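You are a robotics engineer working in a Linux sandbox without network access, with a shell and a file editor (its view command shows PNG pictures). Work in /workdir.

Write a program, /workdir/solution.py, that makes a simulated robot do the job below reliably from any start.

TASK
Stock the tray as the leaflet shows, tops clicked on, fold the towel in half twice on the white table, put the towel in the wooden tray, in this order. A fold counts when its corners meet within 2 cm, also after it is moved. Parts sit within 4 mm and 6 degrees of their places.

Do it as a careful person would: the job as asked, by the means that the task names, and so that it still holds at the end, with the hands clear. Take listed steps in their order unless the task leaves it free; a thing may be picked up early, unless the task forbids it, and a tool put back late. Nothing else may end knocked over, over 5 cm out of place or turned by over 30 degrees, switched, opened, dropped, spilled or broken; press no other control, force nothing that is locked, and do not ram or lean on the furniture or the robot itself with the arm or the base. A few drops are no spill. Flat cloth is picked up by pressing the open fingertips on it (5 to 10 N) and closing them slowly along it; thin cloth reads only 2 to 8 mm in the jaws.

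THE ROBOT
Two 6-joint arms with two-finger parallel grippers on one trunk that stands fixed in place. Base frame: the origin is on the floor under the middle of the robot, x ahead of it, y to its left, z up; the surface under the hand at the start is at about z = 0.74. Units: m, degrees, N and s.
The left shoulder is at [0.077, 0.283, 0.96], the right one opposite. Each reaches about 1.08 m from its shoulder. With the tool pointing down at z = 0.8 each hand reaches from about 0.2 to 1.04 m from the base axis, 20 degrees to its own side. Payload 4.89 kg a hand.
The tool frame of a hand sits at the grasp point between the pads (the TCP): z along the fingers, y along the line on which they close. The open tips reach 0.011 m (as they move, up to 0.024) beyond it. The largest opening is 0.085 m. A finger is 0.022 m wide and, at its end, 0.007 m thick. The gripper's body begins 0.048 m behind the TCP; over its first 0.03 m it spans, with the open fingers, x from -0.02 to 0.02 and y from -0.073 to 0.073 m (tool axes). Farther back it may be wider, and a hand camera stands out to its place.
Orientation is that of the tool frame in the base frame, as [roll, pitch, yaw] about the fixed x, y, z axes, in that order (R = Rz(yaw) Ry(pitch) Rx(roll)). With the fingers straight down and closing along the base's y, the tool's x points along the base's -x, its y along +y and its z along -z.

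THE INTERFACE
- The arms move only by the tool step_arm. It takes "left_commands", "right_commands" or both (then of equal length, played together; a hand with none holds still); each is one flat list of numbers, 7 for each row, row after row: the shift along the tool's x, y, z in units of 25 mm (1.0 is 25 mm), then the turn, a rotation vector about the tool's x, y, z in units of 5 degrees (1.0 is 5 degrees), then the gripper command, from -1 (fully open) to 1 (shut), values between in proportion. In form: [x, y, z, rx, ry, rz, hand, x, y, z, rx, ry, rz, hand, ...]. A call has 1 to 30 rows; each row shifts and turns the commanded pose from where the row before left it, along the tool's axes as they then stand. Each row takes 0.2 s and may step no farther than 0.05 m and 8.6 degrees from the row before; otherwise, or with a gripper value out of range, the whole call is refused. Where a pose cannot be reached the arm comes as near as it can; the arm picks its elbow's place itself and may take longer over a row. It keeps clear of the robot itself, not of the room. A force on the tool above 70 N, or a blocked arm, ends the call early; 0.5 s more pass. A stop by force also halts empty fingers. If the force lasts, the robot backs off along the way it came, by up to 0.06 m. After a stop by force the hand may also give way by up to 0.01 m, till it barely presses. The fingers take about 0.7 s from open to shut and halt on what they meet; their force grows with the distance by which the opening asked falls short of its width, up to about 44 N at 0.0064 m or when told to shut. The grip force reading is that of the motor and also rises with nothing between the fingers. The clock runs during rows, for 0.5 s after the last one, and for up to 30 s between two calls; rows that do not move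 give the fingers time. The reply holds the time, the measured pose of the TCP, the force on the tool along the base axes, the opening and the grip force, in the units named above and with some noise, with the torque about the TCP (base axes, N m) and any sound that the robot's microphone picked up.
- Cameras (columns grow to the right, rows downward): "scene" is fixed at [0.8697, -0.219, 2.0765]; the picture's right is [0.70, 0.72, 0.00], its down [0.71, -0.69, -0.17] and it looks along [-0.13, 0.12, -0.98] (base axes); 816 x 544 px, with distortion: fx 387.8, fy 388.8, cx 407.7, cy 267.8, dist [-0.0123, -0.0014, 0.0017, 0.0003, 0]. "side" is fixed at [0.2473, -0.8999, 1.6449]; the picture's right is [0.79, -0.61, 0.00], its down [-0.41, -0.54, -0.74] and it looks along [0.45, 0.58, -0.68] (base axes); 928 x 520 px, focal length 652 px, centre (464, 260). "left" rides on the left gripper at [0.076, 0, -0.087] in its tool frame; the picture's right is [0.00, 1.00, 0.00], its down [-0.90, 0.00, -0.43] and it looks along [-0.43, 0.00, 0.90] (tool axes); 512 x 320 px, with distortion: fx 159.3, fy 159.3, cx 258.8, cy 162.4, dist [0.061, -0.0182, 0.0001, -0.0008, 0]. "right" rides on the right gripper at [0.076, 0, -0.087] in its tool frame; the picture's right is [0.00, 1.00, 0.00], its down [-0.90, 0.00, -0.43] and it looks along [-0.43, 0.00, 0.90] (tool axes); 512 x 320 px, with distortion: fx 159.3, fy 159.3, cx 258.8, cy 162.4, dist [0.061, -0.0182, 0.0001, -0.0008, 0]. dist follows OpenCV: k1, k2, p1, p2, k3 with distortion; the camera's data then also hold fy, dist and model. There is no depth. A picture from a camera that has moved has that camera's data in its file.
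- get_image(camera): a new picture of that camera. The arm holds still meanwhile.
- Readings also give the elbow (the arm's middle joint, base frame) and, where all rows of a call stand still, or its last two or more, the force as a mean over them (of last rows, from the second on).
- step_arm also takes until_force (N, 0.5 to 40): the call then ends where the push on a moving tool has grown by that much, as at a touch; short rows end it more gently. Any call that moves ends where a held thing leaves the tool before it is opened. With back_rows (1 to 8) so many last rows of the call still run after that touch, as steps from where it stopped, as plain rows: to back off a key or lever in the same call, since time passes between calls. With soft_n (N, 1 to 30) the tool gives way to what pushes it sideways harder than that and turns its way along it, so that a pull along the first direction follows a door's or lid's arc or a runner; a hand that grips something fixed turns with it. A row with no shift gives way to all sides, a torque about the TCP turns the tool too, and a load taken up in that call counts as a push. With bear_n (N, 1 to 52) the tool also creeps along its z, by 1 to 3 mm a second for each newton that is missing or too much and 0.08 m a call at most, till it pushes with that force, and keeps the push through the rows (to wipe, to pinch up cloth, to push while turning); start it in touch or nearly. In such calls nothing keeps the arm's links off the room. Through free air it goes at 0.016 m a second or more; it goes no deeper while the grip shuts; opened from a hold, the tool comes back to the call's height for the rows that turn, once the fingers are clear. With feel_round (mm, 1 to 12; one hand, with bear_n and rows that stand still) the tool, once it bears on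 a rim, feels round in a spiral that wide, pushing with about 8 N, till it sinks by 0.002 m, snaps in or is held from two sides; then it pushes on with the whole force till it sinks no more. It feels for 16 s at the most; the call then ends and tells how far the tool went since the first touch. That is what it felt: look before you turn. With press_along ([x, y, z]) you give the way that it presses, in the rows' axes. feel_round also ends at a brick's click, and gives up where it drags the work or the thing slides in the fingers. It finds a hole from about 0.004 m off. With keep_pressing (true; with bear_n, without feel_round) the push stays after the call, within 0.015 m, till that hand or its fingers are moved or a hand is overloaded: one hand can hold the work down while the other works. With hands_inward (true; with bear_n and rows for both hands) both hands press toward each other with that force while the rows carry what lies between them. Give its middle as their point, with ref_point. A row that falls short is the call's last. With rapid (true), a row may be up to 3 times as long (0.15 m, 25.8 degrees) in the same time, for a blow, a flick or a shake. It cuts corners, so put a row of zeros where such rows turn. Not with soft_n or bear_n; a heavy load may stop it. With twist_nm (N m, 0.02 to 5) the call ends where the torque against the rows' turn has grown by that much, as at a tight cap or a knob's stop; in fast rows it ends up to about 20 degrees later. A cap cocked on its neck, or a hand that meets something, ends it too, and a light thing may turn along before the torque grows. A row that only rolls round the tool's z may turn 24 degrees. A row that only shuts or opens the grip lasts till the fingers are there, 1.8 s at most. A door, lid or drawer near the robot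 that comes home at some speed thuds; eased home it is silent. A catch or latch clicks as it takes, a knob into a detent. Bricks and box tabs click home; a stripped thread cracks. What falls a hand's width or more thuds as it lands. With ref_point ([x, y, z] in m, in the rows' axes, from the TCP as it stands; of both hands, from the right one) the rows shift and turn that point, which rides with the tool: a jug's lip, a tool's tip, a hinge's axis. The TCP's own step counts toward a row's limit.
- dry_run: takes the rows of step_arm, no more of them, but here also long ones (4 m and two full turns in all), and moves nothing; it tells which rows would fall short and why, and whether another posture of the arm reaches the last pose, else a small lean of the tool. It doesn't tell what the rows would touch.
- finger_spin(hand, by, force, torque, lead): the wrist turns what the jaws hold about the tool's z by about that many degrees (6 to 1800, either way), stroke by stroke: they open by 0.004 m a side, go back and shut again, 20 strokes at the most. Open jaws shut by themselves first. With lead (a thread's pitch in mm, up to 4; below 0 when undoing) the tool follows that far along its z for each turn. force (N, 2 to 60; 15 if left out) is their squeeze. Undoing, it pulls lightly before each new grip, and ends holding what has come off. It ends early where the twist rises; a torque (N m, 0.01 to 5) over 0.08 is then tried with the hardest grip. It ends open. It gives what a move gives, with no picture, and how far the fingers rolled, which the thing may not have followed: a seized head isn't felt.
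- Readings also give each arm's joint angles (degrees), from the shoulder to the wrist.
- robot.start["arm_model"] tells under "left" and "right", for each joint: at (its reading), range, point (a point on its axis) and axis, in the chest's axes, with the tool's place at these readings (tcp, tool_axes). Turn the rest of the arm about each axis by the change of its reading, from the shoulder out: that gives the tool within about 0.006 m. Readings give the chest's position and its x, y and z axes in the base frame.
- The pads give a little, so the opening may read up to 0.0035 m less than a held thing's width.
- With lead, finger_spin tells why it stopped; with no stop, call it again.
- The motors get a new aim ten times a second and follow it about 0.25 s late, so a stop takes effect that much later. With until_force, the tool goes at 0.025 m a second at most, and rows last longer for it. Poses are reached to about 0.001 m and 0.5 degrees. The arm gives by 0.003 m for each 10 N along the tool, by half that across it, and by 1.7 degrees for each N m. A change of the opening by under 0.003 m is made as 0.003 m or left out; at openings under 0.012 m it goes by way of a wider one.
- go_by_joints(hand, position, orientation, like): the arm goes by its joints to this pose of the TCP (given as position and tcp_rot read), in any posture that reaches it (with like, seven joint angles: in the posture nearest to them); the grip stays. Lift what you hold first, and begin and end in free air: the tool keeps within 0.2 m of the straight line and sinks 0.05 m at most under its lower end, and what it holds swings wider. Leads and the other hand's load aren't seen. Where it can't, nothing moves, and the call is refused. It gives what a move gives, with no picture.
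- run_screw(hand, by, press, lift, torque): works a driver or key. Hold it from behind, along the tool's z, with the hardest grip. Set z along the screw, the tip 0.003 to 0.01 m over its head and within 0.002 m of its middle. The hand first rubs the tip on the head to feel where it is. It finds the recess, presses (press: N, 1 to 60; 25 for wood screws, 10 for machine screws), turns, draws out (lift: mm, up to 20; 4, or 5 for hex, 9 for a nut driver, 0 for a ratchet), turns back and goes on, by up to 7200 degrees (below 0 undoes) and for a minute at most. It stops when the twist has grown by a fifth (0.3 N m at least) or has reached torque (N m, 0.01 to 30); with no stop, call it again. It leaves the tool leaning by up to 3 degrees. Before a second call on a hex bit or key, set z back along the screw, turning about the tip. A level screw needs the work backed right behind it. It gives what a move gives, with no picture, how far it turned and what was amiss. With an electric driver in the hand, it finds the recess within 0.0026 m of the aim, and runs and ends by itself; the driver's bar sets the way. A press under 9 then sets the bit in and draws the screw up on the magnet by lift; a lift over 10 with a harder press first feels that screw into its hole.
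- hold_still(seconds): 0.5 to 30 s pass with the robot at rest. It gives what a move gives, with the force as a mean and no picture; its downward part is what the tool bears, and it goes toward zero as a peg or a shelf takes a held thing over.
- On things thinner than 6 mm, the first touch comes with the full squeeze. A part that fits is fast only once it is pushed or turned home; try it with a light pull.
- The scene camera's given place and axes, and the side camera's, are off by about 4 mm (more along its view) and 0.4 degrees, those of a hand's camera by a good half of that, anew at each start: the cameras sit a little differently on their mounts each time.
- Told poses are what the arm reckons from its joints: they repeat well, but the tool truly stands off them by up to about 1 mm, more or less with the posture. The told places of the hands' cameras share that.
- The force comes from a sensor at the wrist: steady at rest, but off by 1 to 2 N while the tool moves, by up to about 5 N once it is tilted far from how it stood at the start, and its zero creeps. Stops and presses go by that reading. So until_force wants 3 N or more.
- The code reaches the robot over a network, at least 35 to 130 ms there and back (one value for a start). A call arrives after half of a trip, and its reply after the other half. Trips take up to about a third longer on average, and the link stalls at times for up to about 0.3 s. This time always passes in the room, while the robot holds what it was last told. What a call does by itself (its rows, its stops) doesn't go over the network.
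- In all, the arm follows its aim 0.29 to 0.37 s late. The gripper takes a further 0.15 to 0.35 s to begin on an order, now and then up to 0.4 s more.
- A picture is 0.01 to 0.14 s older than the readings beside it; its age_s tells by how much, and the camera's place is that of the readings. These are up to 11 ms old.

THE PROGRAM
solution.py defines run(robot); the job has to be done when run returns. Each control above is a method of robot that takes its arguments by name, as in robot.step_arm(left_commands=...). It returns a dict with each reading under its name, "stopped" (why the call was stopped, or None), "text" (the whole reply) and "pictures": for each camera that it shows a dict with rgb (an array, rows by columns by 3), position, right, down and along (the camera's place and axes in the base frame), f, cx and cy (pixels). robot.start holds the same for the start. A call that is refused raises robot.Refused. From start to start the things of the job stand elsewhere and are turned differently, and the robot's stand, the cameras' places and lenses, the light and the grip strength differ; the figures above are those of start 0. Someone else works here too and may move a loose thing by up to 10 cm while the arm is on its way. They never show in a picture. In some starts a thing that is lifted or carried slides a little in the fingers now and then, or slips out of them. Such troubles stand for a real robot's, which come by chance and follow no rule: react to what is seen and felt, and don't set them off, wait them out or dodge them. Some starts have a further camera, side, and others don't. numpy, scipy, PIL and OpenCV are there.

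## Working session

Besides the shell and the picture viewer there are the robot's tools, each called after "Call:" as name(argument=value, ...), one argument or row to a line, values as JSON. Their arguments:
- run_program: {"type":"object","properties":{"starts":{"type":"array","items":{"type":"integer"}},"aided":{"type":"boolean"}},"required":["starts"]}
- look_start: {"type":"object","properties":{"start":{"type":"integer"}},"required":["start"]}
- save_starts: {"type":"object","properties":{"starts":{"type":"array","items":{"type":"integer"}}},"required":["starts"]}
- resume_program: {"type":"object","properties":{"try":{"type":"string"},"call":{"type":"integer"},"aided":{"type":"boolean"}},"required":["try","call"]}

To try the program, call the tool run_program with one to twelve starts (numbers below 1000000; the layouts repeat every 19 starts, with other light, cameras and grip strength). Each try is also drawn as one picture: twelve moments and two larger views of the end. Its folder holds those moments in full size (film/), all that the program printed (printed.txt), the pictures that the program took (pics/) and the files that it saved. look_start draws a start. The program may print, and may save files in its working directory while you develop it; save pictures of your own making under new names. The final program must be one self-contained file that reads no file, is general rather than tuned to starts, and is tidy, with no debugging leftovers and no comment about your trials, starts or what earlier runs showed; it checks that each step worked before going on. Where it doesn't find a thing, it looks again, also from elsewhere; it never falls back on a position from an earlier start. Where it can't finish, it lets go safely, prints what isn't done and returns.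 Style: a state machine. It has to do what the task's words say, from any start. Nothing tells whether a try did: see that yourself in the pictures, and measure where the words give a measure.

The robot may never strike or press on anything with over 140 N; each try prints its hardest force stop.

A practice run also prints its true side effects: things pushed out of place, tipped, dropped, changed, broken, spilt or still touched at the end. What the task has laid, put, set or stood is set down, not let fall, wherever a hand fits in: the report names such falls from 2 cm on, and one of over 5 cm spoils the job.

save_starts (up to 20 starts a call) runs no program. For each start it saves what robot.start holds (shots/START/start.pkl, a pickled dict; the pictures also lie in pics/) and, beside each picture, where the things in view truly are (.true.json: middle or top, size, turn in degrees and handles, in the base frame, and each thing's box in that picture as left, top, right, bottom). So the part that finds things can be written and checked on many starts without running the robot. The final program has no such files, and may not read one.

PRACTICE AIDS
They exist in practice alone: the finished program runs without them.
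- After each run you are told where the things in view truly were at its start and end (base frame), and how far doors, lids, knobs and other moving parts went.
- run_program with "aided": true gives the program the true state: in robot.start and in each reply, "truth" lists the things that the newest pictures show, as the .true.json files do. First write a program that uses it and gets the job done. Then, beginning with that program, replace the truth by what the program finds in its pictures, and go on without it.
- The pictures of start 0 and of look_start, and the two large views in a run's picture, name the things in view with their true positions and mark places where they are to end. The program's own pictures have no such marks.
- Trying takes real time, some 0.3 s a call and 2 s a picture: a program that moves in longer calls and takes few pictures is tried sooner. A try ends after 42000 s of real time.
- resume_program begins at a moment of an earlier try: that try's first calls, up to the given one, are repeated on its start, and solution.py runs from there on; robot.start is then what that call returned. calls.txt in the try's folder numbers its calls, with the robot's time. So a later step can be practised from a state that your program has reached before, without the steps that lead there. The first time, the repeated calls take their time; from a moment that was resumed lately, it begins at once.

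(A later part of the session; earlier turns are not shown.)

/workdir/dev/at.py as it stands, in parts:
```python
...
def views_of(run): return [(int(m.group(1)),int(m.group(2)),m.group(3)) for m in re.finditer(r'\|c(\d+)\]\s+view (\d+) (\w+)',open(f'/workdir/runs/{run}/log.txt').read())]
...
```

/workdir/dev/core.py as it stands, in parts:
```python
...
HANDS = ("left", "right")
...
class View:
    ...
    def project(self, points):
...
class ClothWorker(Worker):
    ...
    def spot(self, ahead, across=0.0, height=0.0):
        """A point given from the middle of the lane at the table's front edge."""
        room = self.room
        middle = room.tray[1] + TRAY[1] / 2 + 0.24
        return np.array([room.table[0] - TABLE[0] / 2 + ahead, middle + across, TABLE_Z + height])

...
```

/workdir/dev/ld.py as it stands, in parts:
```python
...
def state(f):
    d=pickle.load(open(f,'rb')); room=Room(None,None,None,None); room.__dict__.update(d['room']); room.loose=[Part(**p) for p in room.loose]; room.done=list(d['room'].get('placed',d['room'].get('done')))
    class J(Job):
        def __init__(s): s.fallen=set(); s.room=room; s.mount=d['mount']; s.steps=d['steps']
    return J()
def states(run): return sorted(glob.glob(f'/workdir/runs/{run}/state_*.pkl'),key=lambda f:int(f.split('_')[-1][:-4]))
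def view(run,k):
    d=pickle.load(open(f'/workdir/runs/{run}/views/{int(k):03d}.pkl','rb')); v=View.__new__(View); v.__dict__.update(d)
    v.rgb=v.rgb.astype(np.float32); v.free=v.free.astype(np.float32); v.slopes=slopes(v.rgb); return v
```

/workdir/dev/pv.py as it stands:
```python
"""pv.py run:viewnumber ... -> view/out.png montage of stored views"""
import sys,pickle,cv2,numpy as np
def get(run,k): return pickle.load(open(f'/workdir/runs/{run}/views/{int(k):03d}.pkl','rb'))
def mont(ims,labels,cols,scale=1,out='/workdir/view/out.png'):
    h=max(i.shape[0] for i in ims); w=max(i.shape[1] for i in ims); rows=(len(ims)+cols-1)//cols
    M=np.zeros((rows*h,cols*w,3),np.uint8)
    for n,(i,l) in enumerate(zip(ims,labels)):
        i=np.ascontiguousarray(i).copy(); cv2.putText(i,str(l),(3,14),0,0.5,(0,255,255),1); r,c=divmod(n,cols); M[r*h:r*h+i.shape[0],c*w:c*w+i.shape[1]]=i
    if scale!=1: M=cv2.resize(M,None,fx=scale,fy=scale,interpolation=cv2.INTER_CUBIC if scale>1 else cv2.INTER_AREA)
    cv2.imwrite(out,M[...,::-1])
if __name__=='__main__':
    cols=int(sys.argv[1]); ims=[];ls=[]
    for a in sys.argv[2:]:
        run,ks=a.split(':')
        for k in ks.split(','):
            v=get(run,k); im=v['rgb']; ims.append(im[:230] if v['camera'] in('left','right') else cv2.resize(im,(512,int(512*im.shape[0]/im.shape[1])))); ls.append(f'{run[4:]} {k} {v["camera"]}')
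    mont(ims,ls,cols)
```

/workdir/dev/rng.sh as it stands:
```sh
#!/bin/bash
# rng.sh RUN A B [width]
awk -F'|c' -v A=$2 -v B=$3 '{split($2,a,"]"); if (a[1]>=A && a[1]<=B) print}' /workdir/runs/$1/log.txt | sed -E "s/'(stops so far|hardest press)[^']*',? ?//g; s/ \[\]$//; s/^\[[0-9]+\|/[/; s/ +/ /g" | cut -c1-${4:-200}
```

```bash
cd /workdir; cat dev/src/a_geometry.py
```

```text
import copy
import re
from collections import Counter
from dataclasses import dataclass
from itertools import product

import cv2
import numpy as np
from scipy.ndimage import gaussian_filter1d
from scipy.optimize import least_squares
from scipy.sparse import coo_matrix, csgraph
from scipy.spatial import cKDTree
from scipy.spatial.transform import Rotation, Slerp

HANDS = ("left", "right")
SIDE = {"left": 1.0, "right": -1.0}
OTHER = {"left": "right", "right": "left"}
AHEAD, LEFT, UP = np.eye(3)
OPEN = 0.085
CAMERA = np.array([0.076, 0.0, -0.087])
CAMERA_AXES = np.array([[0.0, 1.0, 0.0], [-0.902, 0.0, -0.431], [-0.431, 0.0, 0.902]])
MOUNT_SPREAD = np.array([0.003, 0.003, 0.006, 0.005, 0.005, 0.005])

TABLE, TABLE_Z = np.array([0.70, 1.20]), 0.74
TRAY, TRAY_TOP, TRAY_FLOOR = np.array([0.28, 0.284]), 0.766, 0.746
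WELLS = np.array([[0.102, 0.066 * k, 0.0] for k in (1.5, 0.5, -0.5, -1.5)])
HOLLOW, HOLLOW_MIDDLE = np.array([0.198, 0.27]), np.array([-0.034, 0.0, 0.0])
HOLDER = np.array([0.10, 0.044])


class Trouble(Exception):
    """A step did not turn out as it should."""


# ---------------------------------------------------------------- geometry

def unit(v):
    v = np.asarray(v, float)
    return v / (np.linalg.norm(v, axis=-1, keepdims=True) + 1e-12)


def heading(deg):
    return np.array([np.cos(np.radians(deg)), np.sin(np.radians(deg)), 0.0])


def bearing(v):
    return np.degrees(np.arctan2(v[1], v[0]))


def turn(axis, deg):
    return Rotation.from_rotvec(unit(axis) * np.radians(deg)).as_matrix()


def tool(yaw=0.0, pitch=0.0):
    """Fingers down and closing along y, swung forward by pitch, then turned by yaw."""
    return turn(UP, yaw) @ turn([0, 1, 0], -pitch) @ np.diag([-1.0, 1.0, -1.0])


def at(xy, z):
    return np.array([xy[0], xy[1], z], float)


def apart(a, b):
    """The level distance between two points."""
    return float(np.hypot(a[0] - b[0], a[1] - b[1]))


def raised(pose, by):
    return pose[0] + by * UP, pose[1]


def angle_between(a, b):
    return np.degrees(np.arccos(np.clip((np.sum(a * b) - 1) / 2, -1, 1)))


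def frame(axis):
    """A rotation whose z is the given axis."""
    z = unit(axis)
    x = unit(np.cross([0, 1, 0] if abs(z[1]) < 0.9 else [1, 0, 0], z))
    return np.c_[x, np.cross(z, x), z]


def circle(count):
    a = np.linspace(0, 2 * np.pi, count, endpoint=False)
    return np.c_[np.cos(a), np.sin(a), 0 * a]


def square(reach, step):
    a = np.arange(-reach, reach + step / 2, step)
    return np.stack(np.meshgrid(a, a, [0.0]), -1).reshape(-1, 3)


def ramp(value, low, high):
    return np.clip((value - low) / (high - low), 0, 1)


def effort(a, b):
    """The number of full-speed rows between two poses."""
    return max(np.linalg.norm(b[0] - a[0]) / 0.048, angle_between(a[1], b[1]) / 8.3)


def length(poses):
    return sum(effort(a, b) for a, b in zip(poses, poses[1:]))


def sweep(poses, count):
    """count poses, evenly spaced in effort, from just after the first pose to the last."""
    marks = np.cumsum([0.0] + [effort(a, b) + 1e-6 for a, b in zip(poses, poses[1:])])
    ts = np.minimum(np.linspace(0, marks[-1], count + 1)[1:], marks[-1])
    places = np.array([np.interp(ts, marks, column) for column in np.array([p for p, _ in poses]).T]).T
    return list(zip(places, Slerp(marks, Rotation.from_matrix([R for _, R in poses]))(ts).as_matrix()))


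# ---------------------------------------------------------------- the arms

def azimuth(hand, p):
    """The direction in which the arm lies when its hand hangs over p."""
    d = np.array(p[:2]) - [0.06, 0.42 * SIDE[hand]]
    return bearing(d) + SIDE[hand] * np.degrees(np.arcsin(0.134 / max(np.linalg.norm(d), 0.2)))


def posture(hand, pose, bend=16, fold=148):
    """The wrist's roll and the places of the elbow and the wrist joints; None if the pose is out of easy reach."""
    (p, R), side = pose, SIDE[hand]
    base, flange = np.array([0.06, 0.42 * side, 0.96]), p - 0.242 * R[:, 2]
    out = heading(azimuth(hand, flange))
    across = np.array([-out[1], out[0], 0.0])
    if apart(flange, base) < 0.2 or abs(R[:, 2] @ across) > 0.95:
        return None
    link = unit(np.cross(R[:, 2], across))
    wrist = flange - 0.1 * link
    x, z = (wrist - base) @ out, wrist[2] - base[2]
    elbow = np.arccos(np.clip((x * x + z * z - 0.425 ** 2 - 0.392 ** 2) / (2 * 0.425 * 0.392), -1, 1))
    shoulder = np.arctan2(x, z) - np.arctan2(0.392 * np.sin(elbow), 0.425 + 0.392 * np.cos(elbow))
    nod = np.degrees(shoulder + elbow + np.arctan2(link[2], link @ out))
    roll = np.degrees(np.arctan2(R[:, 1] @ link, -R[:, 0] @ link))
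    if not (bend < np.degrees(elbow) < fold and shoulder > -0.6 and -50 < nod < 255 and abs(roll) < 173 - bend / 2):
        return None
    return roll, np.array([base + 0.425 * (np.sin(shoulder) * out + np.cos(shoulder) * UP),
                           wrist + 0.127 * side * across, wrist, flange])


def leaning(hand, p, yaw=None, level=False):
    """The pose at p with the fingers down, or leaning outward just enough to be reached. level: both fingertips stay at one height."""
    out = azimuth(hand, p)
    yaw = out if yaw is None else yaw
    for lean in range(0, 91, 3):
        pose = np.array(p, float), turn(heading((yaw if level else out) - 90), lean) @ tool(yaw)
        if posture(hand, pose, 26):
            break
    return pose


def within(hand, pose):
    """The pose, drawn in or pushed out just enough to be reached."""
    out = heading(azimuth(hand, pose[0]))
    shifted = [(pose[0] + d * out, pose[1]) for d in sorted(np.arange(-20, 11) / 100, key=abs)]
    return next((pose for pose in shifted if posture(hand, pose, 14)), pose)


def tip_reach(opening):
    """How far the fingertips stand beyond the tool's origin."""
    return 0.025 - 0.014 * (opening / OPEN) ** 2.4


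def hand_spheres(opening):
    """The fingers (first 18), the gripper's body, its camera and the wrist, as x, y, z, radius in tool axes."""
    tip, half = tip_reach(opening), opening / 2
    finger = [(x, half + 0.004, tip - d, 0.0045) for x in (-0.0075, 0, 0.0075) for d in (0.0045, 0.012)]
    finger += [(x, half + 0.006, tip - 0.022, 0.007) for x in (-0.005, 0.005)] + [(0, half + 0.009, tip - 0.035, 0.011)]
    knuckle = [(0, half + 0.014, tip - 0.049, 0.014), (0, 0.032 + 0.5 * half, -0.052, 0.02), (0, 0.045, -0.075, 0.022)]
    body = [(0, 0, -0.068, 0.021), (0, 0, -0.105, 0.042), (0, 0, -0.15, 0.045), (0, 0, -0.2, 0.05),
            (0.082, 0, -0.098, 0.028), (0.05, 0, -0.12, 0.015), (-0.048, 0, -0.13, 0.022)]
    return np.array([(x, s * y, z, r) for x, y, z, r in finger + knuckle for s in (-1, 1)] + body)


def carried(spheres, pose):
    return np.c_[spheres[:, :3] @ pose[1].T + pose[0], spheres[:, 3]]


def arm_spheres(hand, pose):
    """The forearm and the wrist; none if the pose is out of reach."""
    arm = posture(hand, pose, 0)
    joints = np.vstack([np.linspace(*arm[1][:2], 6), arm[1][2:]]) if arm else np.zeros((0, 3))
    return np.c_[joints, np.full(len(joints), 0.062)]


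def whole_arm(hand, pose):
    return np.vstack([arm_spheres(hand, pose), carried(hand_spheres(OPEN)[18:], pose)])


def between(a, b):
    """The least gap between two sets of spheres."""
    return (np.linalg.norm(a[:, None, :3] - b[:, :3], axis=-1) - a[:, 3:] - b[:, 3]).min(initial=1.0)


class Rig:
    """Moves the hands through poses given in the base frame."""

    def __init__(self, robot):
        self.robot, self.reply = robot, robot.start
        self.opening = {hand: OPEN if self.width(hand) > 0.08 else 0.0 for hand in HANDS}
        self.clicks, self.emptied = 0, set()

    def pose(self, hand):
        R = Rotation.from_euler("xyz", self.reply[hand + "_tcp_rot"], degrees=True).as_matrix()
        return np.array(self.reply[hand + "_position"], float), R

    def width(self, hand):
        return self.reply[hand + "_width"]

    def listen(self, reply):
        self.clicks += bool(re.search("heard.*(click|snap)", reply["text"]))
        return reply

    def rows(self, hand, path, widths):
        return [[*R0.T @ (p - p0) / 0.025, *Rotation.from_matrix(R0.T @ R).as_rotvec(degrees=True) / 5, np.clip(1 - 2 * w / OPEN, -1, 1)]
                for (p0, R0), (p, R), w in zip([self.pose(hand)] + path, path, widths)]

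    def reaches(self, stages):
        """Whether both open hands can go through these stages, each a pose for either hand."""
        rows = {hand: self.rows(hand, [stage[hand] for stage in stages], [OPEN] * len(stages)) for hand in HANDS}
        return "fall short" not in self.robot.dry_run(**{hand + "_commands": np.ravel(r).tolist() for hand, r in rows.items()})["text"]

    def play(self, paths, openings=None, **options):
        """Runs one pose a row for each hand in paths. Returns why it was stopped, or None."""
        widths = {hand: np.broadcast_to((openings or {}).get(hand, self.opening[hand]), len(path)) for hand, path in paths.items()}
        rows = {hand: self.rows(hand, path, widths[hand]) for hand, path in paths.items()}
        for k in range(0, max(map(len, rows.values())), 30):
            commands = {hand + "_commands": np.ravel(r[k:k + 30]).tolist() for hand, r in rows.items()}
            self.reply = self.listen(self.robot.step_arm(**commands, **options))
            self.opening.update({hand: float(w[:k + 30][-1]) for hand, w in widths.items()})
            self.emptied |= set(re.findall(r"(\w+) hand\): the held thing left", self.reply["text"]))
            self.emptied -= {hand for hand in HANDS if self.opening[hand]}
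            if self.reply["stopped"] or "out of reach" in self.reply["text"]:
                return self.reply["stopped"] or "out of reach"
        return None

    def move(self, goals, pace=1.0, openings=None, rest=0, **options):
        """goals: for each hand the poses to pass through. pace: the share of the top speed."""
        ways = {hand: [self.pose(hand)] + list(poses) for hand, poses in goals.items()}
        count = int(max(map(length, ways.values())) / pace) + 1
        return self.play({hand: sweep(way, count) + way[-1:] * rest for hand, way in ways.items()}, openings, **options)

    def go(self, hand, *poses, opening=None, **options):
        return self.move({hand: poses}, openings=None if opening is None else {hand: opening}, **options)

    def shift(self, hand, by, **options):
        p, R = self.pose(hand)
        return self.go(hand, (p + by, R), **options)

    def settle(self, hands, rows=3):
        return self.play({hand: [self.pose(hand)] * rows for hand in hands})

    def grip(self, hand, opening, rows=1, **options):
        widths = np.linspace(min(self.width(hand), OPEN), opening, rows + 1)[1:]
        return self.play({hand: [self.pose(hand)] * rows}, {hand: widths}, **options)

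    def press(self, hand, force, seconds, **options):
        """Bears straight down with this force."""
        pose = self.pose(hand)
        return self.play({hand: [pose] * round(seconds / 0.2)}, bear_n=force, press_along=(-pose[1][2]).tolist(), **options)

    def picture(self, camera):
        return self.listen(self.robot.get_image(camera=camera))["pictures"][camera]
ctx5: src files now a_geometry b_vision c_parts d_room e_worker f_cloth g_clothworker h_stock i_towel z_main; stocking recovery (fallen, turn_over, uncover, press_home) written. dev/sm.py RUN = state summary per try
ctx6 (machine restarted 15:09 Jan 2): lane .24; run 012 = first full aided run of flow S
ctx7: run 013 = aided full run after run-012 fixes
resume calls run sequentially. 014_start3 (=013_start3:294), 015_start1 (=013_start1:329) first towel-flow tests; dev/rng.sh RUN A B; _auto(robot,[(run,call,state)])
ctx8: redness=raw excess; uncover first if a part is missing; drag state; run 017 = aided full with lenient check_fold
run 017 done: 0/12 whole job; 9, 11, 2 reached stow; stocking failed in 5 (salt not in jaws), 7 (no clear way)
```

```bash
cd /workdir; cat dev/t_ck.py; python dev/t_ck.py 028; cat dev/t_zoom.py; cat dev/at.py dev/ld.py
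```

```text
import sys,re,glob; import numpy as np
for f in sorted(glob.glob(f'runs/{sys.argv[1]}_start*')):
    try: L=open(f+'/log.txt').read()
    except: continue
    folds=0
    for m in re.finditer(r"(?:TRUE (\[\[\S+\]\])[^\n]*\n)?\[\d+\|\d+\|c(\d+)\] STATE (\w+)",L):
        st=m.group(3)
        if st=='turn_round': folds=1
        if st=='regroup': folds=0
        if st in('check_fold','check_tray') and m.group(1):
            c=np.array(eval(m.group(1))); b=L[m.end():].split('STATE')[0]
            U=re.findall(r"uppermost (\d+) \[.*?\] (\[.*?\]) flaw (\S+)",b)
            if st=='check_fold' and not folds: pairs=[(0,3),(1,2)]
            else: pairs=[(i,j) for i in range(4) for j in range(i)]
            d=max(np.linalg.norm(c[i]-c[j]) for i,j in pairs); d2=max(np.linalg.norm((c[i]-c[j])[:2]) for i,j in pairs)
            print(f[5:],m.group(2),'tray' if st=='check_tray' else f'f{folds+1}','3d %.0f 2d %.0f'%(d,d2),'z',c[:,2].tolist(),*[f'{p.replace(" ","")}:{fl}' for o,p,fl in U],'REJ' if 'TROUBLE' in b else '')
028_start57 414 f1 3d 22 2d 8 z [4, 1, 22, 10] [39,15]:156 [15,8]:0 REJ
028_start57 791 f1 3d 5 2d 5 z [3, 2, 1, 2] [39,30]:0 [30,8]:0 
028_start57 833 f2 3d 10 2d 8 z [9, 4, 6, 8] [31,59]:0 [59,41]:0 
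028_start57 860 tray 3d 6 2d 6 z [30, 29, 31, 31] [31,59]:0 [59,41]:1 
028_start58 408 f1 3d 4 2d 4 z [2, 2, 1, 1] [39,30]:0 [30,8]:0 
028_start58 449 f2 3d 6 2d 6 z [6, 2, 4, 5] [31,58]:8 [59,42]:0 
028_start58 475 tray 3d 8 2d 8 z [13, 9, 11, 12] [31,58]:0 [59,42]:1 
028_start58 590 f1 3d 34 2d 9 z [1, 1, 34, 10] [39,15]:0 [15,8]:0 REJ
028_start58 754 f1 3d 21 2d 14 z [6, 16, 1, 5] [8,30]:131 [30,39]:19 REJ
028_start59 614 f1 3d 13 2d 8 z [5, 11, 1, 1] [8,30]:0 [30,39]:0 
028_start59 655 f2 3d 13 2d 7 z [1, 12, 4, 3] [33,41]:7 [40,41]:0 
028_start59 681 tray 3d 18 2d 9 z [7, 23, 10, 10] [33,41]:0 [40,41]:0 
028_start60 496 f1 3d 4 2d 3 z [1, 2, 4, 2] [8,15]:0 [15,39]:0 
028_start60 537 f2 3d 9 2d 6 z [3, 7, 8, 1] [18,41]:1 [40,58]:0 
028_start60 563 tray 3d 13 2d 10 z [9, 13, 15, 7] [18,41]:0 [40,58]:0 
028_start60 689 f1 3d 4 2d 4 z [5, 1, 2, 7] [8,15]:0 [15,39]:0 
028_start60 730 f2 3d 8 2d 5 z [3, 7, 8, 1] [16,42]:0 [40,60]:0 
028_start60 756 tray 3d 9 2d 6 z [27, 32, 34, 26] [16,42]:0 [40,60]:0 
028_start61 496 f1 3d 7 2d 6 z [3, 7, 1, 1] [8,30]:0 [30,39]:0 
028_start61 537 f2 3d 9 2d 5 z [1, 9, 5, 2] [35,40]:0 [41,40]:0 
028_start61 563 tray 3d 11 2d 8 z [7, 16, 10, 8] [35,40]:0 [41,40]:0 
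028_start61 760 f1 3d 12 2d 10 z [1, 13, 19, 3] [8,15]:0 [15,39]:0 
028_start61 801 f2 3d 23 2d 20 z [2, 12, 18, 1] [17,42]:2 [40,58]:0 
028_start61 827 tray 3d 24 2d 23 z [25, 20, 28, 24] [17,42]:0 [40,58]:0 
028_start62 421 f1 3d 10 2d 10 z [1, 2, 4, 3] [8,15]:13 [15,39]:0 
028_start62 462 f2 3d 12 2d 12 z [4, 5, 7, 2] [23,40]:85 [40,59]:0 REJ
028_start62 678 f1 3d 33 2d 32 z [21, 3, 1, 11] [39,30]:inf [30,8]:inf REJ
028_start63 393 f1 3d 4 2d 4 z [2, 2, 1, 1] [39,30]:0 [30,8]:0 
028_start63 434 f2 3d 6 2d 5 z [6, 2, 4, 5] [33,58]:0 [57,41]:0 
028_start63 460 tray 3d 11 2d 10 z [14, 10, 11, 12] [33,58]:0 [57,41]:0 
028_start63 697 f1 3d 7 2d 7 z [2, 3, 1, 1] [39,30]:59 [30,8]:0 REJ
028_start64 423 f1 3d 14 2d 7 z [1, 1, 7, 13] [39,15]:0 [15,8]:0 
028_start64 464 f2 3d 30 2d 24 z [6, 5, 1, 18] [20,58]:0 [59,57]:0 
028_start64 490 tray 3d 31 2d 30 z [31, 31, 27, 31] [20,58]:0 [59,57]:0 
028_start64 767 f1 3d 20 2d 20 z [17, 3, 1, 15] [39,30]:3 [30,8]:357 REJ
028_start65 606 f1 3d 32 2d 28 z [16, 1, 1, 1] [8,30]:511 [30,39]:0 REJ
028_start65 719 f1 3d 16 2d 14 z [1, 1, 9, 2] [8,15]:0 [15,39]:365 REJ
028_start66 482 f1 3d 36 2d 18 z [32, 1, 1, 1] [39,30]:11 [30,8]:34 REJ
028_start66 600 f1 3d 6 2d 6 z [1, 6, 1, 1] [8,30]:0 [30,39]:0 
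028_start66 641 f2 3d 9 2d 7 z [1, 9, 4, 3] [35,40]:0 [39,38]:7 
028_start66 667 tray 3d 14 2d 10 z [25, 35, 28, 26] [35,40]:36 [39,38]:0 
028_start66 897 f1 3d 6 2d 4 z [6, 1, 1, 1] [39,30]:0 [30,8]:217 REJ
028_start70 501 f1 3d 22 2d 17 z [3, 15, 1, 1] [8,30]:0 [30,39]:22 
028_start70 542 f2 3d 26 2d 19 z [1, 18, 4, 3] [33,40]:50 [41,40]:0 
028_start70 568 tray 3d 19 2d 13 z [21, 36, 24, 22] [33,40]:12 [41,40]:0 
028_start70 672 f1 3d 16 2d 10 z [2, 14, 1, 1] [8,30]:733 [30,39]:8 REJ
028_start70 875 f1 3d 41 2d 36 z [8, 1, 12, 28] [39,15]:0 [15,8]:10 REJ
028_start73 622 f1 3d 10 2d 3 z [2, 11, 1, 1] [8,30]:0 [30,39]:0 
028_start73 664 f2 3d 25 2d 19 z [1, 18, 4, 3] [32,41]:14 [41,40]:0 
028_start73 691 tray 3d 29 2d 23 z [7, 24, 12, 9] [32,41]:0 [41,40]:0 
028_start73 878 f1 3d 66 2d 64 z [2, 17, 1, 1] [8,30]:inf [30,39]:416 REJ
"""t_zoom.py cols half run:call:corner ... -> raw crop round a true corner in the view taken at that call"""
import sys,re; sys.path.insert(0,'/workdir/dev')
from ld import *
from at import views_of
import pv
ims=[];ls=[];H=int(sys.argv[2])
for a in sys.argv[3:]:
    run,c,k=a.split(':'); V=views_of(run); c=int(c); k=int(k)
    n=[n for cc,n,cam in V if cc>=c and cam in HANDS][0]; v=view(run,n)
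    t=[t for t in (v.truth or []) if t['name']=='towel'][0]; C=np.array(t['own_corners']); q=v.project(C)
    S=270/(2*H); M=np.float32([[S,0,135-S*q[k][0]],[0,S,135-S*q[k][1]]])
    im=cv2.warpAffine(v.rgb.astype(np.uint8),M,(270,270),flags=cv2.INTER_CUBIC)
    for i,p in enumerate(q):
        p=tuple(int(x) for x in M@np.r_[p,1]); cv2.circle(im,p,2,(0,160,0) if i==k else (0,0,255),1)
    ims.append(im); ls.append(f'{run[9:]} c{c} z{(C[k][2]-.74)*1000:.0f}')
pv.mont(ims,ls,int(sys.argv[1]))
"""at.py cols mode run:call,call -> views just after these calls. mode: top (first two hand views, rectified), scene (last fixed view before, rectified), raw"""
import sys,re; sys.path.insert(0,'/workdir/dev')
from ld import *
import pv,os
def views_of(run): return [(int(m.group(1)),int(m.group(2)),m.group(3)) for m in re.finditer(r'\|c(\d+)\]\s+view (\d+) (\w+)',open(f'/workdir/runs/{run}/log.txt').read())]
def lane(run,ks,step=float(os.environ.get('STEP',.00125)),box=eval(os.environ.get('BOX','(-.04,.36,-.2,.2)'))):
    J=state(states(run)[-1]); o=J.spot(0); vs=[view(run,k) for k in ks]
    ch=Chart(o[:2]+[box[0],box[2]],o[:2]+[box[1],box[3]],step); tot=0;W=1e-9
    for v in vs:
        col,seen=ch.draw(v,.743); w=(seen+1e-4)*(col.sum(2)>0)*np.exp(-(np.linalg.norm(ch.xy-v.position[:2],axis=-1)/.07)**2/4) if len(vs)>1 else np.ones_like(seen); tot=tot+col*w[...,None]; W=W+w[...,None]
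    im=np.ascontiguousarray(np.uint8(np.clip(tot/W*200,0,255))[::-1,::-1])
    t=[t for v in vs for t in (v.truth or []) if t['name']=='towel' and 'own_corners' in t]
    for i,p in enumerate(np.array(t[0]['own_corners']) if t else []):
        q=((p[:2]-ch.low)/step); q=(int(im.shape[1]-1-q[1]),int(im.shape[0]-1-q[0])); cv2.circle(im,q,3,(0,160,0),1); cv2.putText(im,str(i),(q[0]+4,q[1]+(i-1)*6),0,.4,(0,160,0),1)
    return im
if __name__=='__main__':
    ims=[];ls=[];mode=sys.argv[2]
    for a in sys.argv[3:]:
        run,cs=a.split(':'); V=views_of(run)
        for c in map(int,cs.split(',')):
            hand=[k for cc,k,cam in V if cc>c and cam in HANDS][:2]; fixed=[k for cc,k,cam in V if cc<=c and cam not in HANDS][-1:]
            if mode=='raw':
                for k in hand: ims.append(view(run,k).rgb.astype(np.uint8)); ls.append(f'{run[4:]} c{c} v{k}')
            else: ims.append(lane(run,hand if mode=='top' else fixed)); ls.append(f'{run[4:]} c{c}')
    pv.mont(ims,ls,int(sys.argv[1]))
import sys,pickle,glob,time; sys.path.insert(0,'/workdir/dev')
from core import *
import core
def state(f):
    d=pickle.load(open(f,'rb')); room=Room(None,None,None,None); room.__dict__.update(d['room']); room.loose=[Part(**p) for p in room.loose]; room.done=list(d['room'].get('placed',d['room'].get('done')))
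    class J(Job):
        def __init__(s): s.fallen=set(); s.room=room; s.mount=d['mount']; s.steps=d['steps']
    return J()
def states(run): return sorted(glob.glob(f'/workdir/runs/{run}/state_*.pkl'),key=lambda f:int(f.split('_')[-1][:-4]))
def view(run,k):
    d=pickle.load(open(f'/workdir/runs/{run}/views/{int(k):03d}.pkl','rb')); v=View.__new__(View); v.__dict__.update(d)
    v.rgb=v.rgb.astype(np.float32); v.free=v.free.astype(np.float32); v.slopes=slopes(v.rgb); return v
```

```bash
cd /workdir; dev/rng.sh 028_start73 622 696 200 | grep -v "^ *$" | cut -c1-220 | grep -E "view|STATE|TRUE|scoop" | head -70
```

```text
[1163|c622] view 187 scene
[1163|c622] TRUE [[56,153,2],[55,-137,11],[56,-140,1],[55,152,1]]
[1163|c622] STATE check_fold
[1167|c624] view 188 left
[1167|c625] view 189 right
[1167|c625] STATE turn_round
[1179|c630] view 190 scene
[1179|c630] TRUE [[325,110,2],[34,107,11],[30,106,1],[323,113,1]]
[1179|c630] STATE take_edge
[1182|c632] view 191 left
[1182|c633] view 192 right
[1192|c639] view 193 left
[1192|c640] view 194 right
[1204|c647] scoop True [3.1, 2.5]
[1204|c648] view 195 scene
[1204|c648] TRUE [[272,110,2],[4,90,17],[-10,105,30],[270,113,1]] L:c1[14, 2, -9] R:c1[-172, -3, 42]
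[1204|c648] STATE lay_out
[1219|c655] view 196 scene
[1219|c655] TRUE [[24,107,1],[286,94,16],[283,104,37],[24,104,3]] L:c1[17, 2, -8] R:c1[-179, -2, 44]
[1219|c655] STATE fold_over
[1219|c656] view 197 left
[1219|c657] view 198 right
[1223|c659] view 199 left
[1223|c660] view 200 right
[1231|c664] view 201 scene
[1231|c664] TRUE [[24,107,1],[39,96,18],[24,105,4],[24,105,3]]
[1231|c664] STATE check_fold
[1235|c666] view 202 left
[1235|c667] view 203 right
[1235|c667] STATE take_edge
[1236|c669] view 204 left
[1236|c670] view 205 right
[1245|c676] view 206 left
[1245|c677] view 207 right
[1257|c684] scoop True [4.0, 4.0]
[1257|c685] view 208 scene
[1257|c685] TRUE [[-10,106,29],[3,95,20],[-9,104,32],[-10,103,31]] L:c1[18, 3, -13] R:c1[-176, -3, 41]
[1257|c685] STATE stow
[1275|c691] view 209 scene
[1275|c691] TRUE [[65,-277,7],[87,-285,24],[70,-276,12],[65,-278,9]]
[1275|c691] STATE check_tray
[1283|c695] view 210 right
[1283|c695] STATE regroup
[1283|c695] STATE gather
```

```bash
cd /workdir; python dev/t_zoom.py 5 40 028_start73:625:1 028_start73:632:1 028_start73:639:1 028_start73:656:1 028_start73:666:1 028_start73:669:1 028_start73:676:1 028_start73:695:1 028_start64:466:3 028_start64:494:3 028_start61:803:1 028_start61:831:1 028_start70:504:1 028_start59:685:1 028_start58:479:1
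```

```text
(no output)
```

View /workdir/view/out.png

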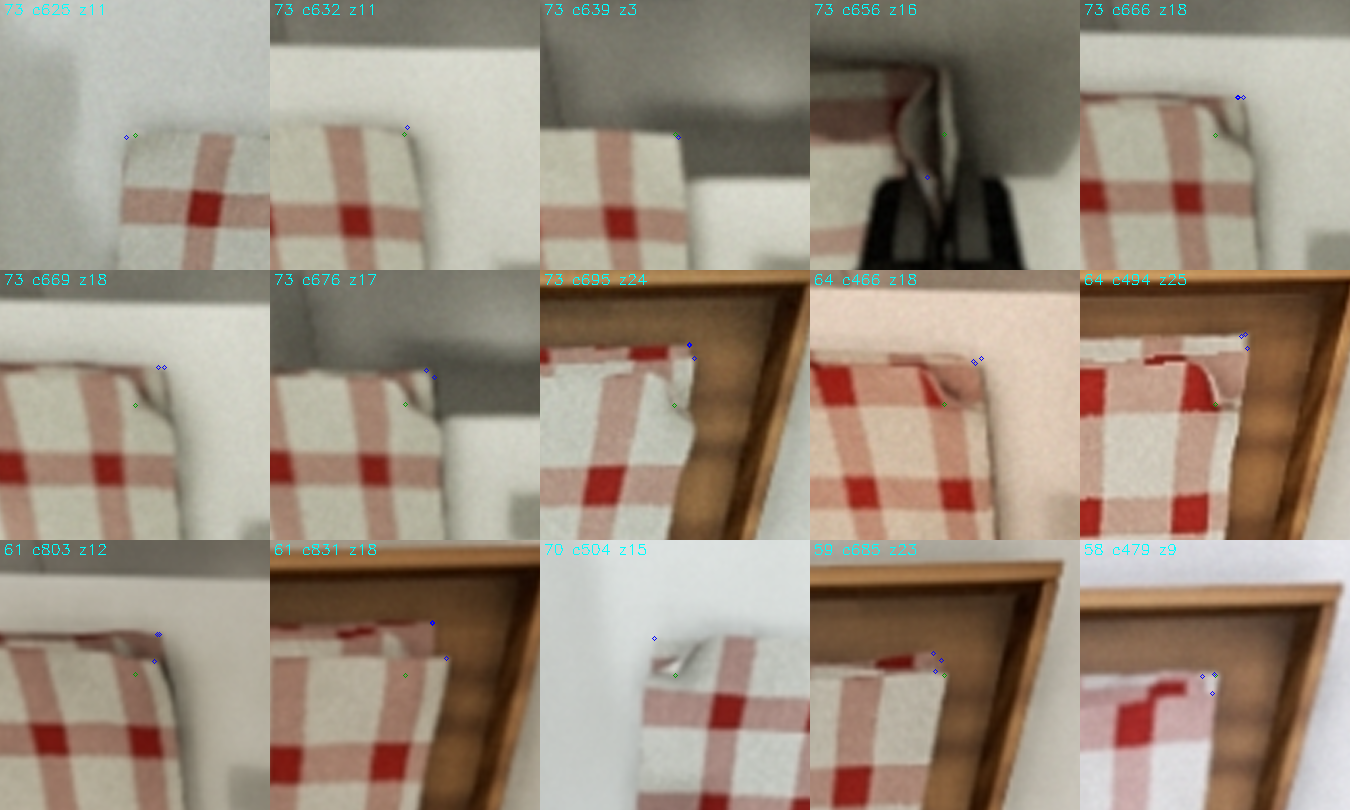

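```bash
cd /workdir; cat dev/t_wall.py; STEP=.0014 python dev/at.py 5 top 028_start57:414,791 028_start58:408,590,754 028_start62:678 028_start64:767,423 028_start65:606,719 028_start66:482,897 028_start70:672,875 028_start73:878
```

```text
import sys,re,os; sys.path.insert(0,'/workdir/dev')
from ld import *
for d in sorted(glob.glob('/workdir/runs/*_start*')):
    run=os.path.basename(d)
    if run[:3] not in sys.argv[1:]: continue
    L=open(d+'/log.txt').read(); o=state(states(run)[-1]).spot(0)
    for m in re.finditer(r'c(\d+)\] STATE check_fold',L):
        folds=pickle.load(open(f'{d}/state_{m.group(1)}.pkl','rb'))['rest']['folds']
        k=int(re.search(r'view (\d+)',L[m.end():]).group(1))
        t=[t for t in pickle.load(open(f'{d}/views/{k:03d}.pkl','rb'))['truth'] if 'own_corners' in t]
        if t: t=t[0]; print(folds,run[9:],m.group(1),'top',round((t['top_z']-.74)*1000),'outline',np.round((t['corners']-o)*1000).astype(int).tolist(),'own',np.round((t['own_corners']-o)*1000).astype(int)[:,::2].tolist())
```

View /workdir/view/out.png

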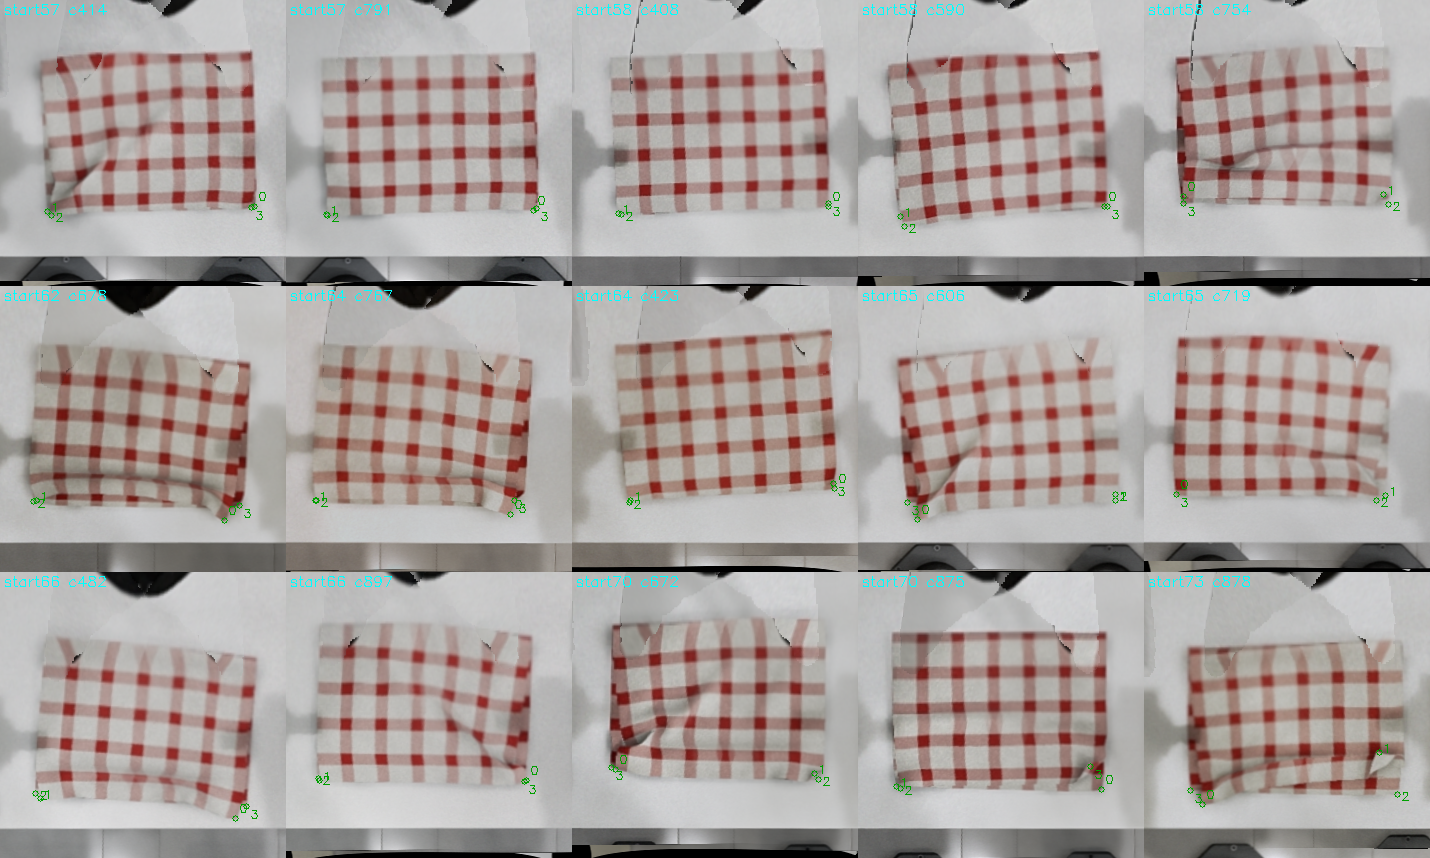

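```bash
cd /workdir; python dev/t_wall.py 028 | grep "^0" | cut -c1-200; cat > /tmp/side.py <<'E'
import sys,re; sys.path.insert(0,'/workdir/dev')
from ld import *
from at import views_of
import pv
ims=[];ls=[]
for a in sys.argv[2:]:
    run,c=a.split(':'); run='028_start'+run; V=views_of(run); c=int(c)
    ks=[n for cc,n,cam in V if cc>c and cam in HANDS][2:4]
    J=state(states(run)[-1])
    for k in ks:
        v=view(run,k); q=v.project(np.array([J.spot(.15)]))[0]; S=2.0
        M=np.float32([[S,0,175-S*q[0]],[0,S,160-S*q[1]]])
        ims.append(cv2.warpAffine(v.rgb.astype(np.uint8),M,(350,320),flags=cv2.INTER_CUBIC)); ls.append(f'{run[9:]} c{c}')
pv.mont(ims,ls,int(sys.argv[1]))
E
python /tmp/side.py 4 62:678 66:482 58:754 65:606 57:414 58:590
```

```text
0 57 414 top 22 outline [[57, 127, 22], [69, -158, 4], [288, -153, 1], [264, 143, 1]] own [[69, 4], [63, 1], [57, 22], [68, 10]]
0 57 791 top 9 outline [[57, 141, 1], [67, -152, 2], [285, -148, 1], [278, 150, 1]] own [[64, 2], [59, 2], [57, 1], [67, 2]]
0 58 408 top 7 outline [[58, 130, 1], [70, -160, 2], [292, -154, 1], [279, 144, 1]] own [[70, 2], [60, 2], [58, 1], [74, 1]]
0 58 590 top 19 outline [[41, 133, 2], [69, -150, 10], [288, -140, 1], [258, 156, 1]] own [[69, 1], [56, 2], [41, 2], [69, 10]]
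0 58 754 top 22 outline [[74, 144, 5], [73, -143, 1], [294, -144, 1], [277, 152, 1]] own [[84, 6], [86, 16], [73, 1], [74, 5]]
0 59 614 top 11 outline [[54, 149, 1], [62, -147, 11], [279, -146, 1], [273, 152, 1]] own [[51, 5], [62, 11], [57, 1], [54, 1]]
0 60 496 top 11 outline [[49, 132, 1], [62, -156, 2], [282, -150, 1], [270, 148, 1]] own [[49, 1], [62, 2], [65, 4], [51, 2]]
0 60 689 top 9 outline [[65, -145, 2], [287, -159, 1], [300, 139, 2], [81, 148, 7]] own [[80, 5], [68, 1], [65, 2], [81, 7]]
0 61 496 top 7 outline [[67, 147, 1], [70, -147, 1], [291, -147, 1], [286, 151, 1]] own [[65, 3], [71, 7], [70, 1], [67, 1]]
0 61 760 top 19 outline [[66, 139, 1], [70, -150, 19], [288, -155, 1], [285, 142, 1]] own [[66, 1], [77, 13], [70, 19], [66, 3]]
0 62 421 top 14 outline [[73, 143, 1], [73, -150, 2], [295, -154, 1], [292, 144, 2]] own [[73, 1], [73, 2], [75, 4], [74, 3]]
0 62 678 top 19 outline [[31, -115, 4], [252, -150, 1], [273, 146, 11], [57, 152, 1]] own [[31, 4], [59, 3], [57, 1], [52, 11]]
0 63 393 top 8 outline [[39, 114, 2], [64, -176, 2], [286, -162, 1], [257, 135, 1]] own [[64, 2], [39, 2], [38, 1], [68, 1]]
0 63 697 top 11 outline [[67, 138, 1], [65, -155, 1], [283, -160, 1], [286, 138, 1]] own [[61, 2], [72, 3], [67, 1], [65, 1]]
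0 64 423 top 13 outline [[56, 118, 7], [75, -169, 1], [295, -158, 1], [277, 139, 1]] own [[75, 1], [59, 1], [56, 7], [82, 13]]
0 64 767 top 21 outline [[39, -116, 13], [252, -146, 1], [278, 150, 1], [58, 157, 3]] own [[39, 13], [58, 3], [58, 1], [59, 15]]
0 65 606 top 19 outline [[32, 116, 16], [58, -162, 1], [277, -154, 16], [258, 143, 2]] own [[32, 16], [58, 1], [67, 1], [56, 1]]
0 65 719 top 19 outline [[65, -139, 1], [269, -145, 1], [288, 151, 1], [66, 154, 2]] own [[67, 1], [65, 1], [58, 9], [66, 2]]
0 66 482 top 19 outline [[13, -131, 1], [235, -160, 1], [258, 137, 18], [49, 149, 1]] own [[13, 1], [41, 1], [49, 1], [31, 1]]
0 66 600 top 11 outline [[65, 136, 1], [84, -151, 6], [302, -144, 1], [287, 154, 1]] own [[65, 1], [84, 6], [84, 1], [71, 1]]
0 66 897 top 20 outline [[67, -137, 6], [267, -144, 1], [288, 152, 1], [67, 152, 1]] own [[67, 6], [67, 1], [70, 1], [66, 1]]
0 70 501 top 15 outline [[66, 152, 3], [61, -137, 1], [280, -147, 1], [287, 152, 1]] own [[66, 3], [76, 15], [61, 1], [68, 1]]
0 70 672 top 19 outline [[85, 144, 1], [69, -146, 1], [284, -156, 12], [283, 142, 1]] own [[83, 2], [77, 14], [69, 1], [85, 1]]
0 70 875 top 28 outline [[58, 145, 1], [54, -142, 8], [275, -148, 1], [275, 151, 1]] own [[54, 8], [58, 1], [56, 12], [87, 28]]
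0 73 622 top 11 outline [[55, 152, 1], [56, -140, 1], [276, -144, 4], [275, 155, 1]] own [[56, 2], [55, 11], [56, 1], [55, 1]]
0 73 878 top 19 outline [[33, 117, 2], [47, -156, 1], [251, -162, 1], [253, 137, 1]] own [[33, 2], [106, 17], [47, 1], [53, 1]]
```

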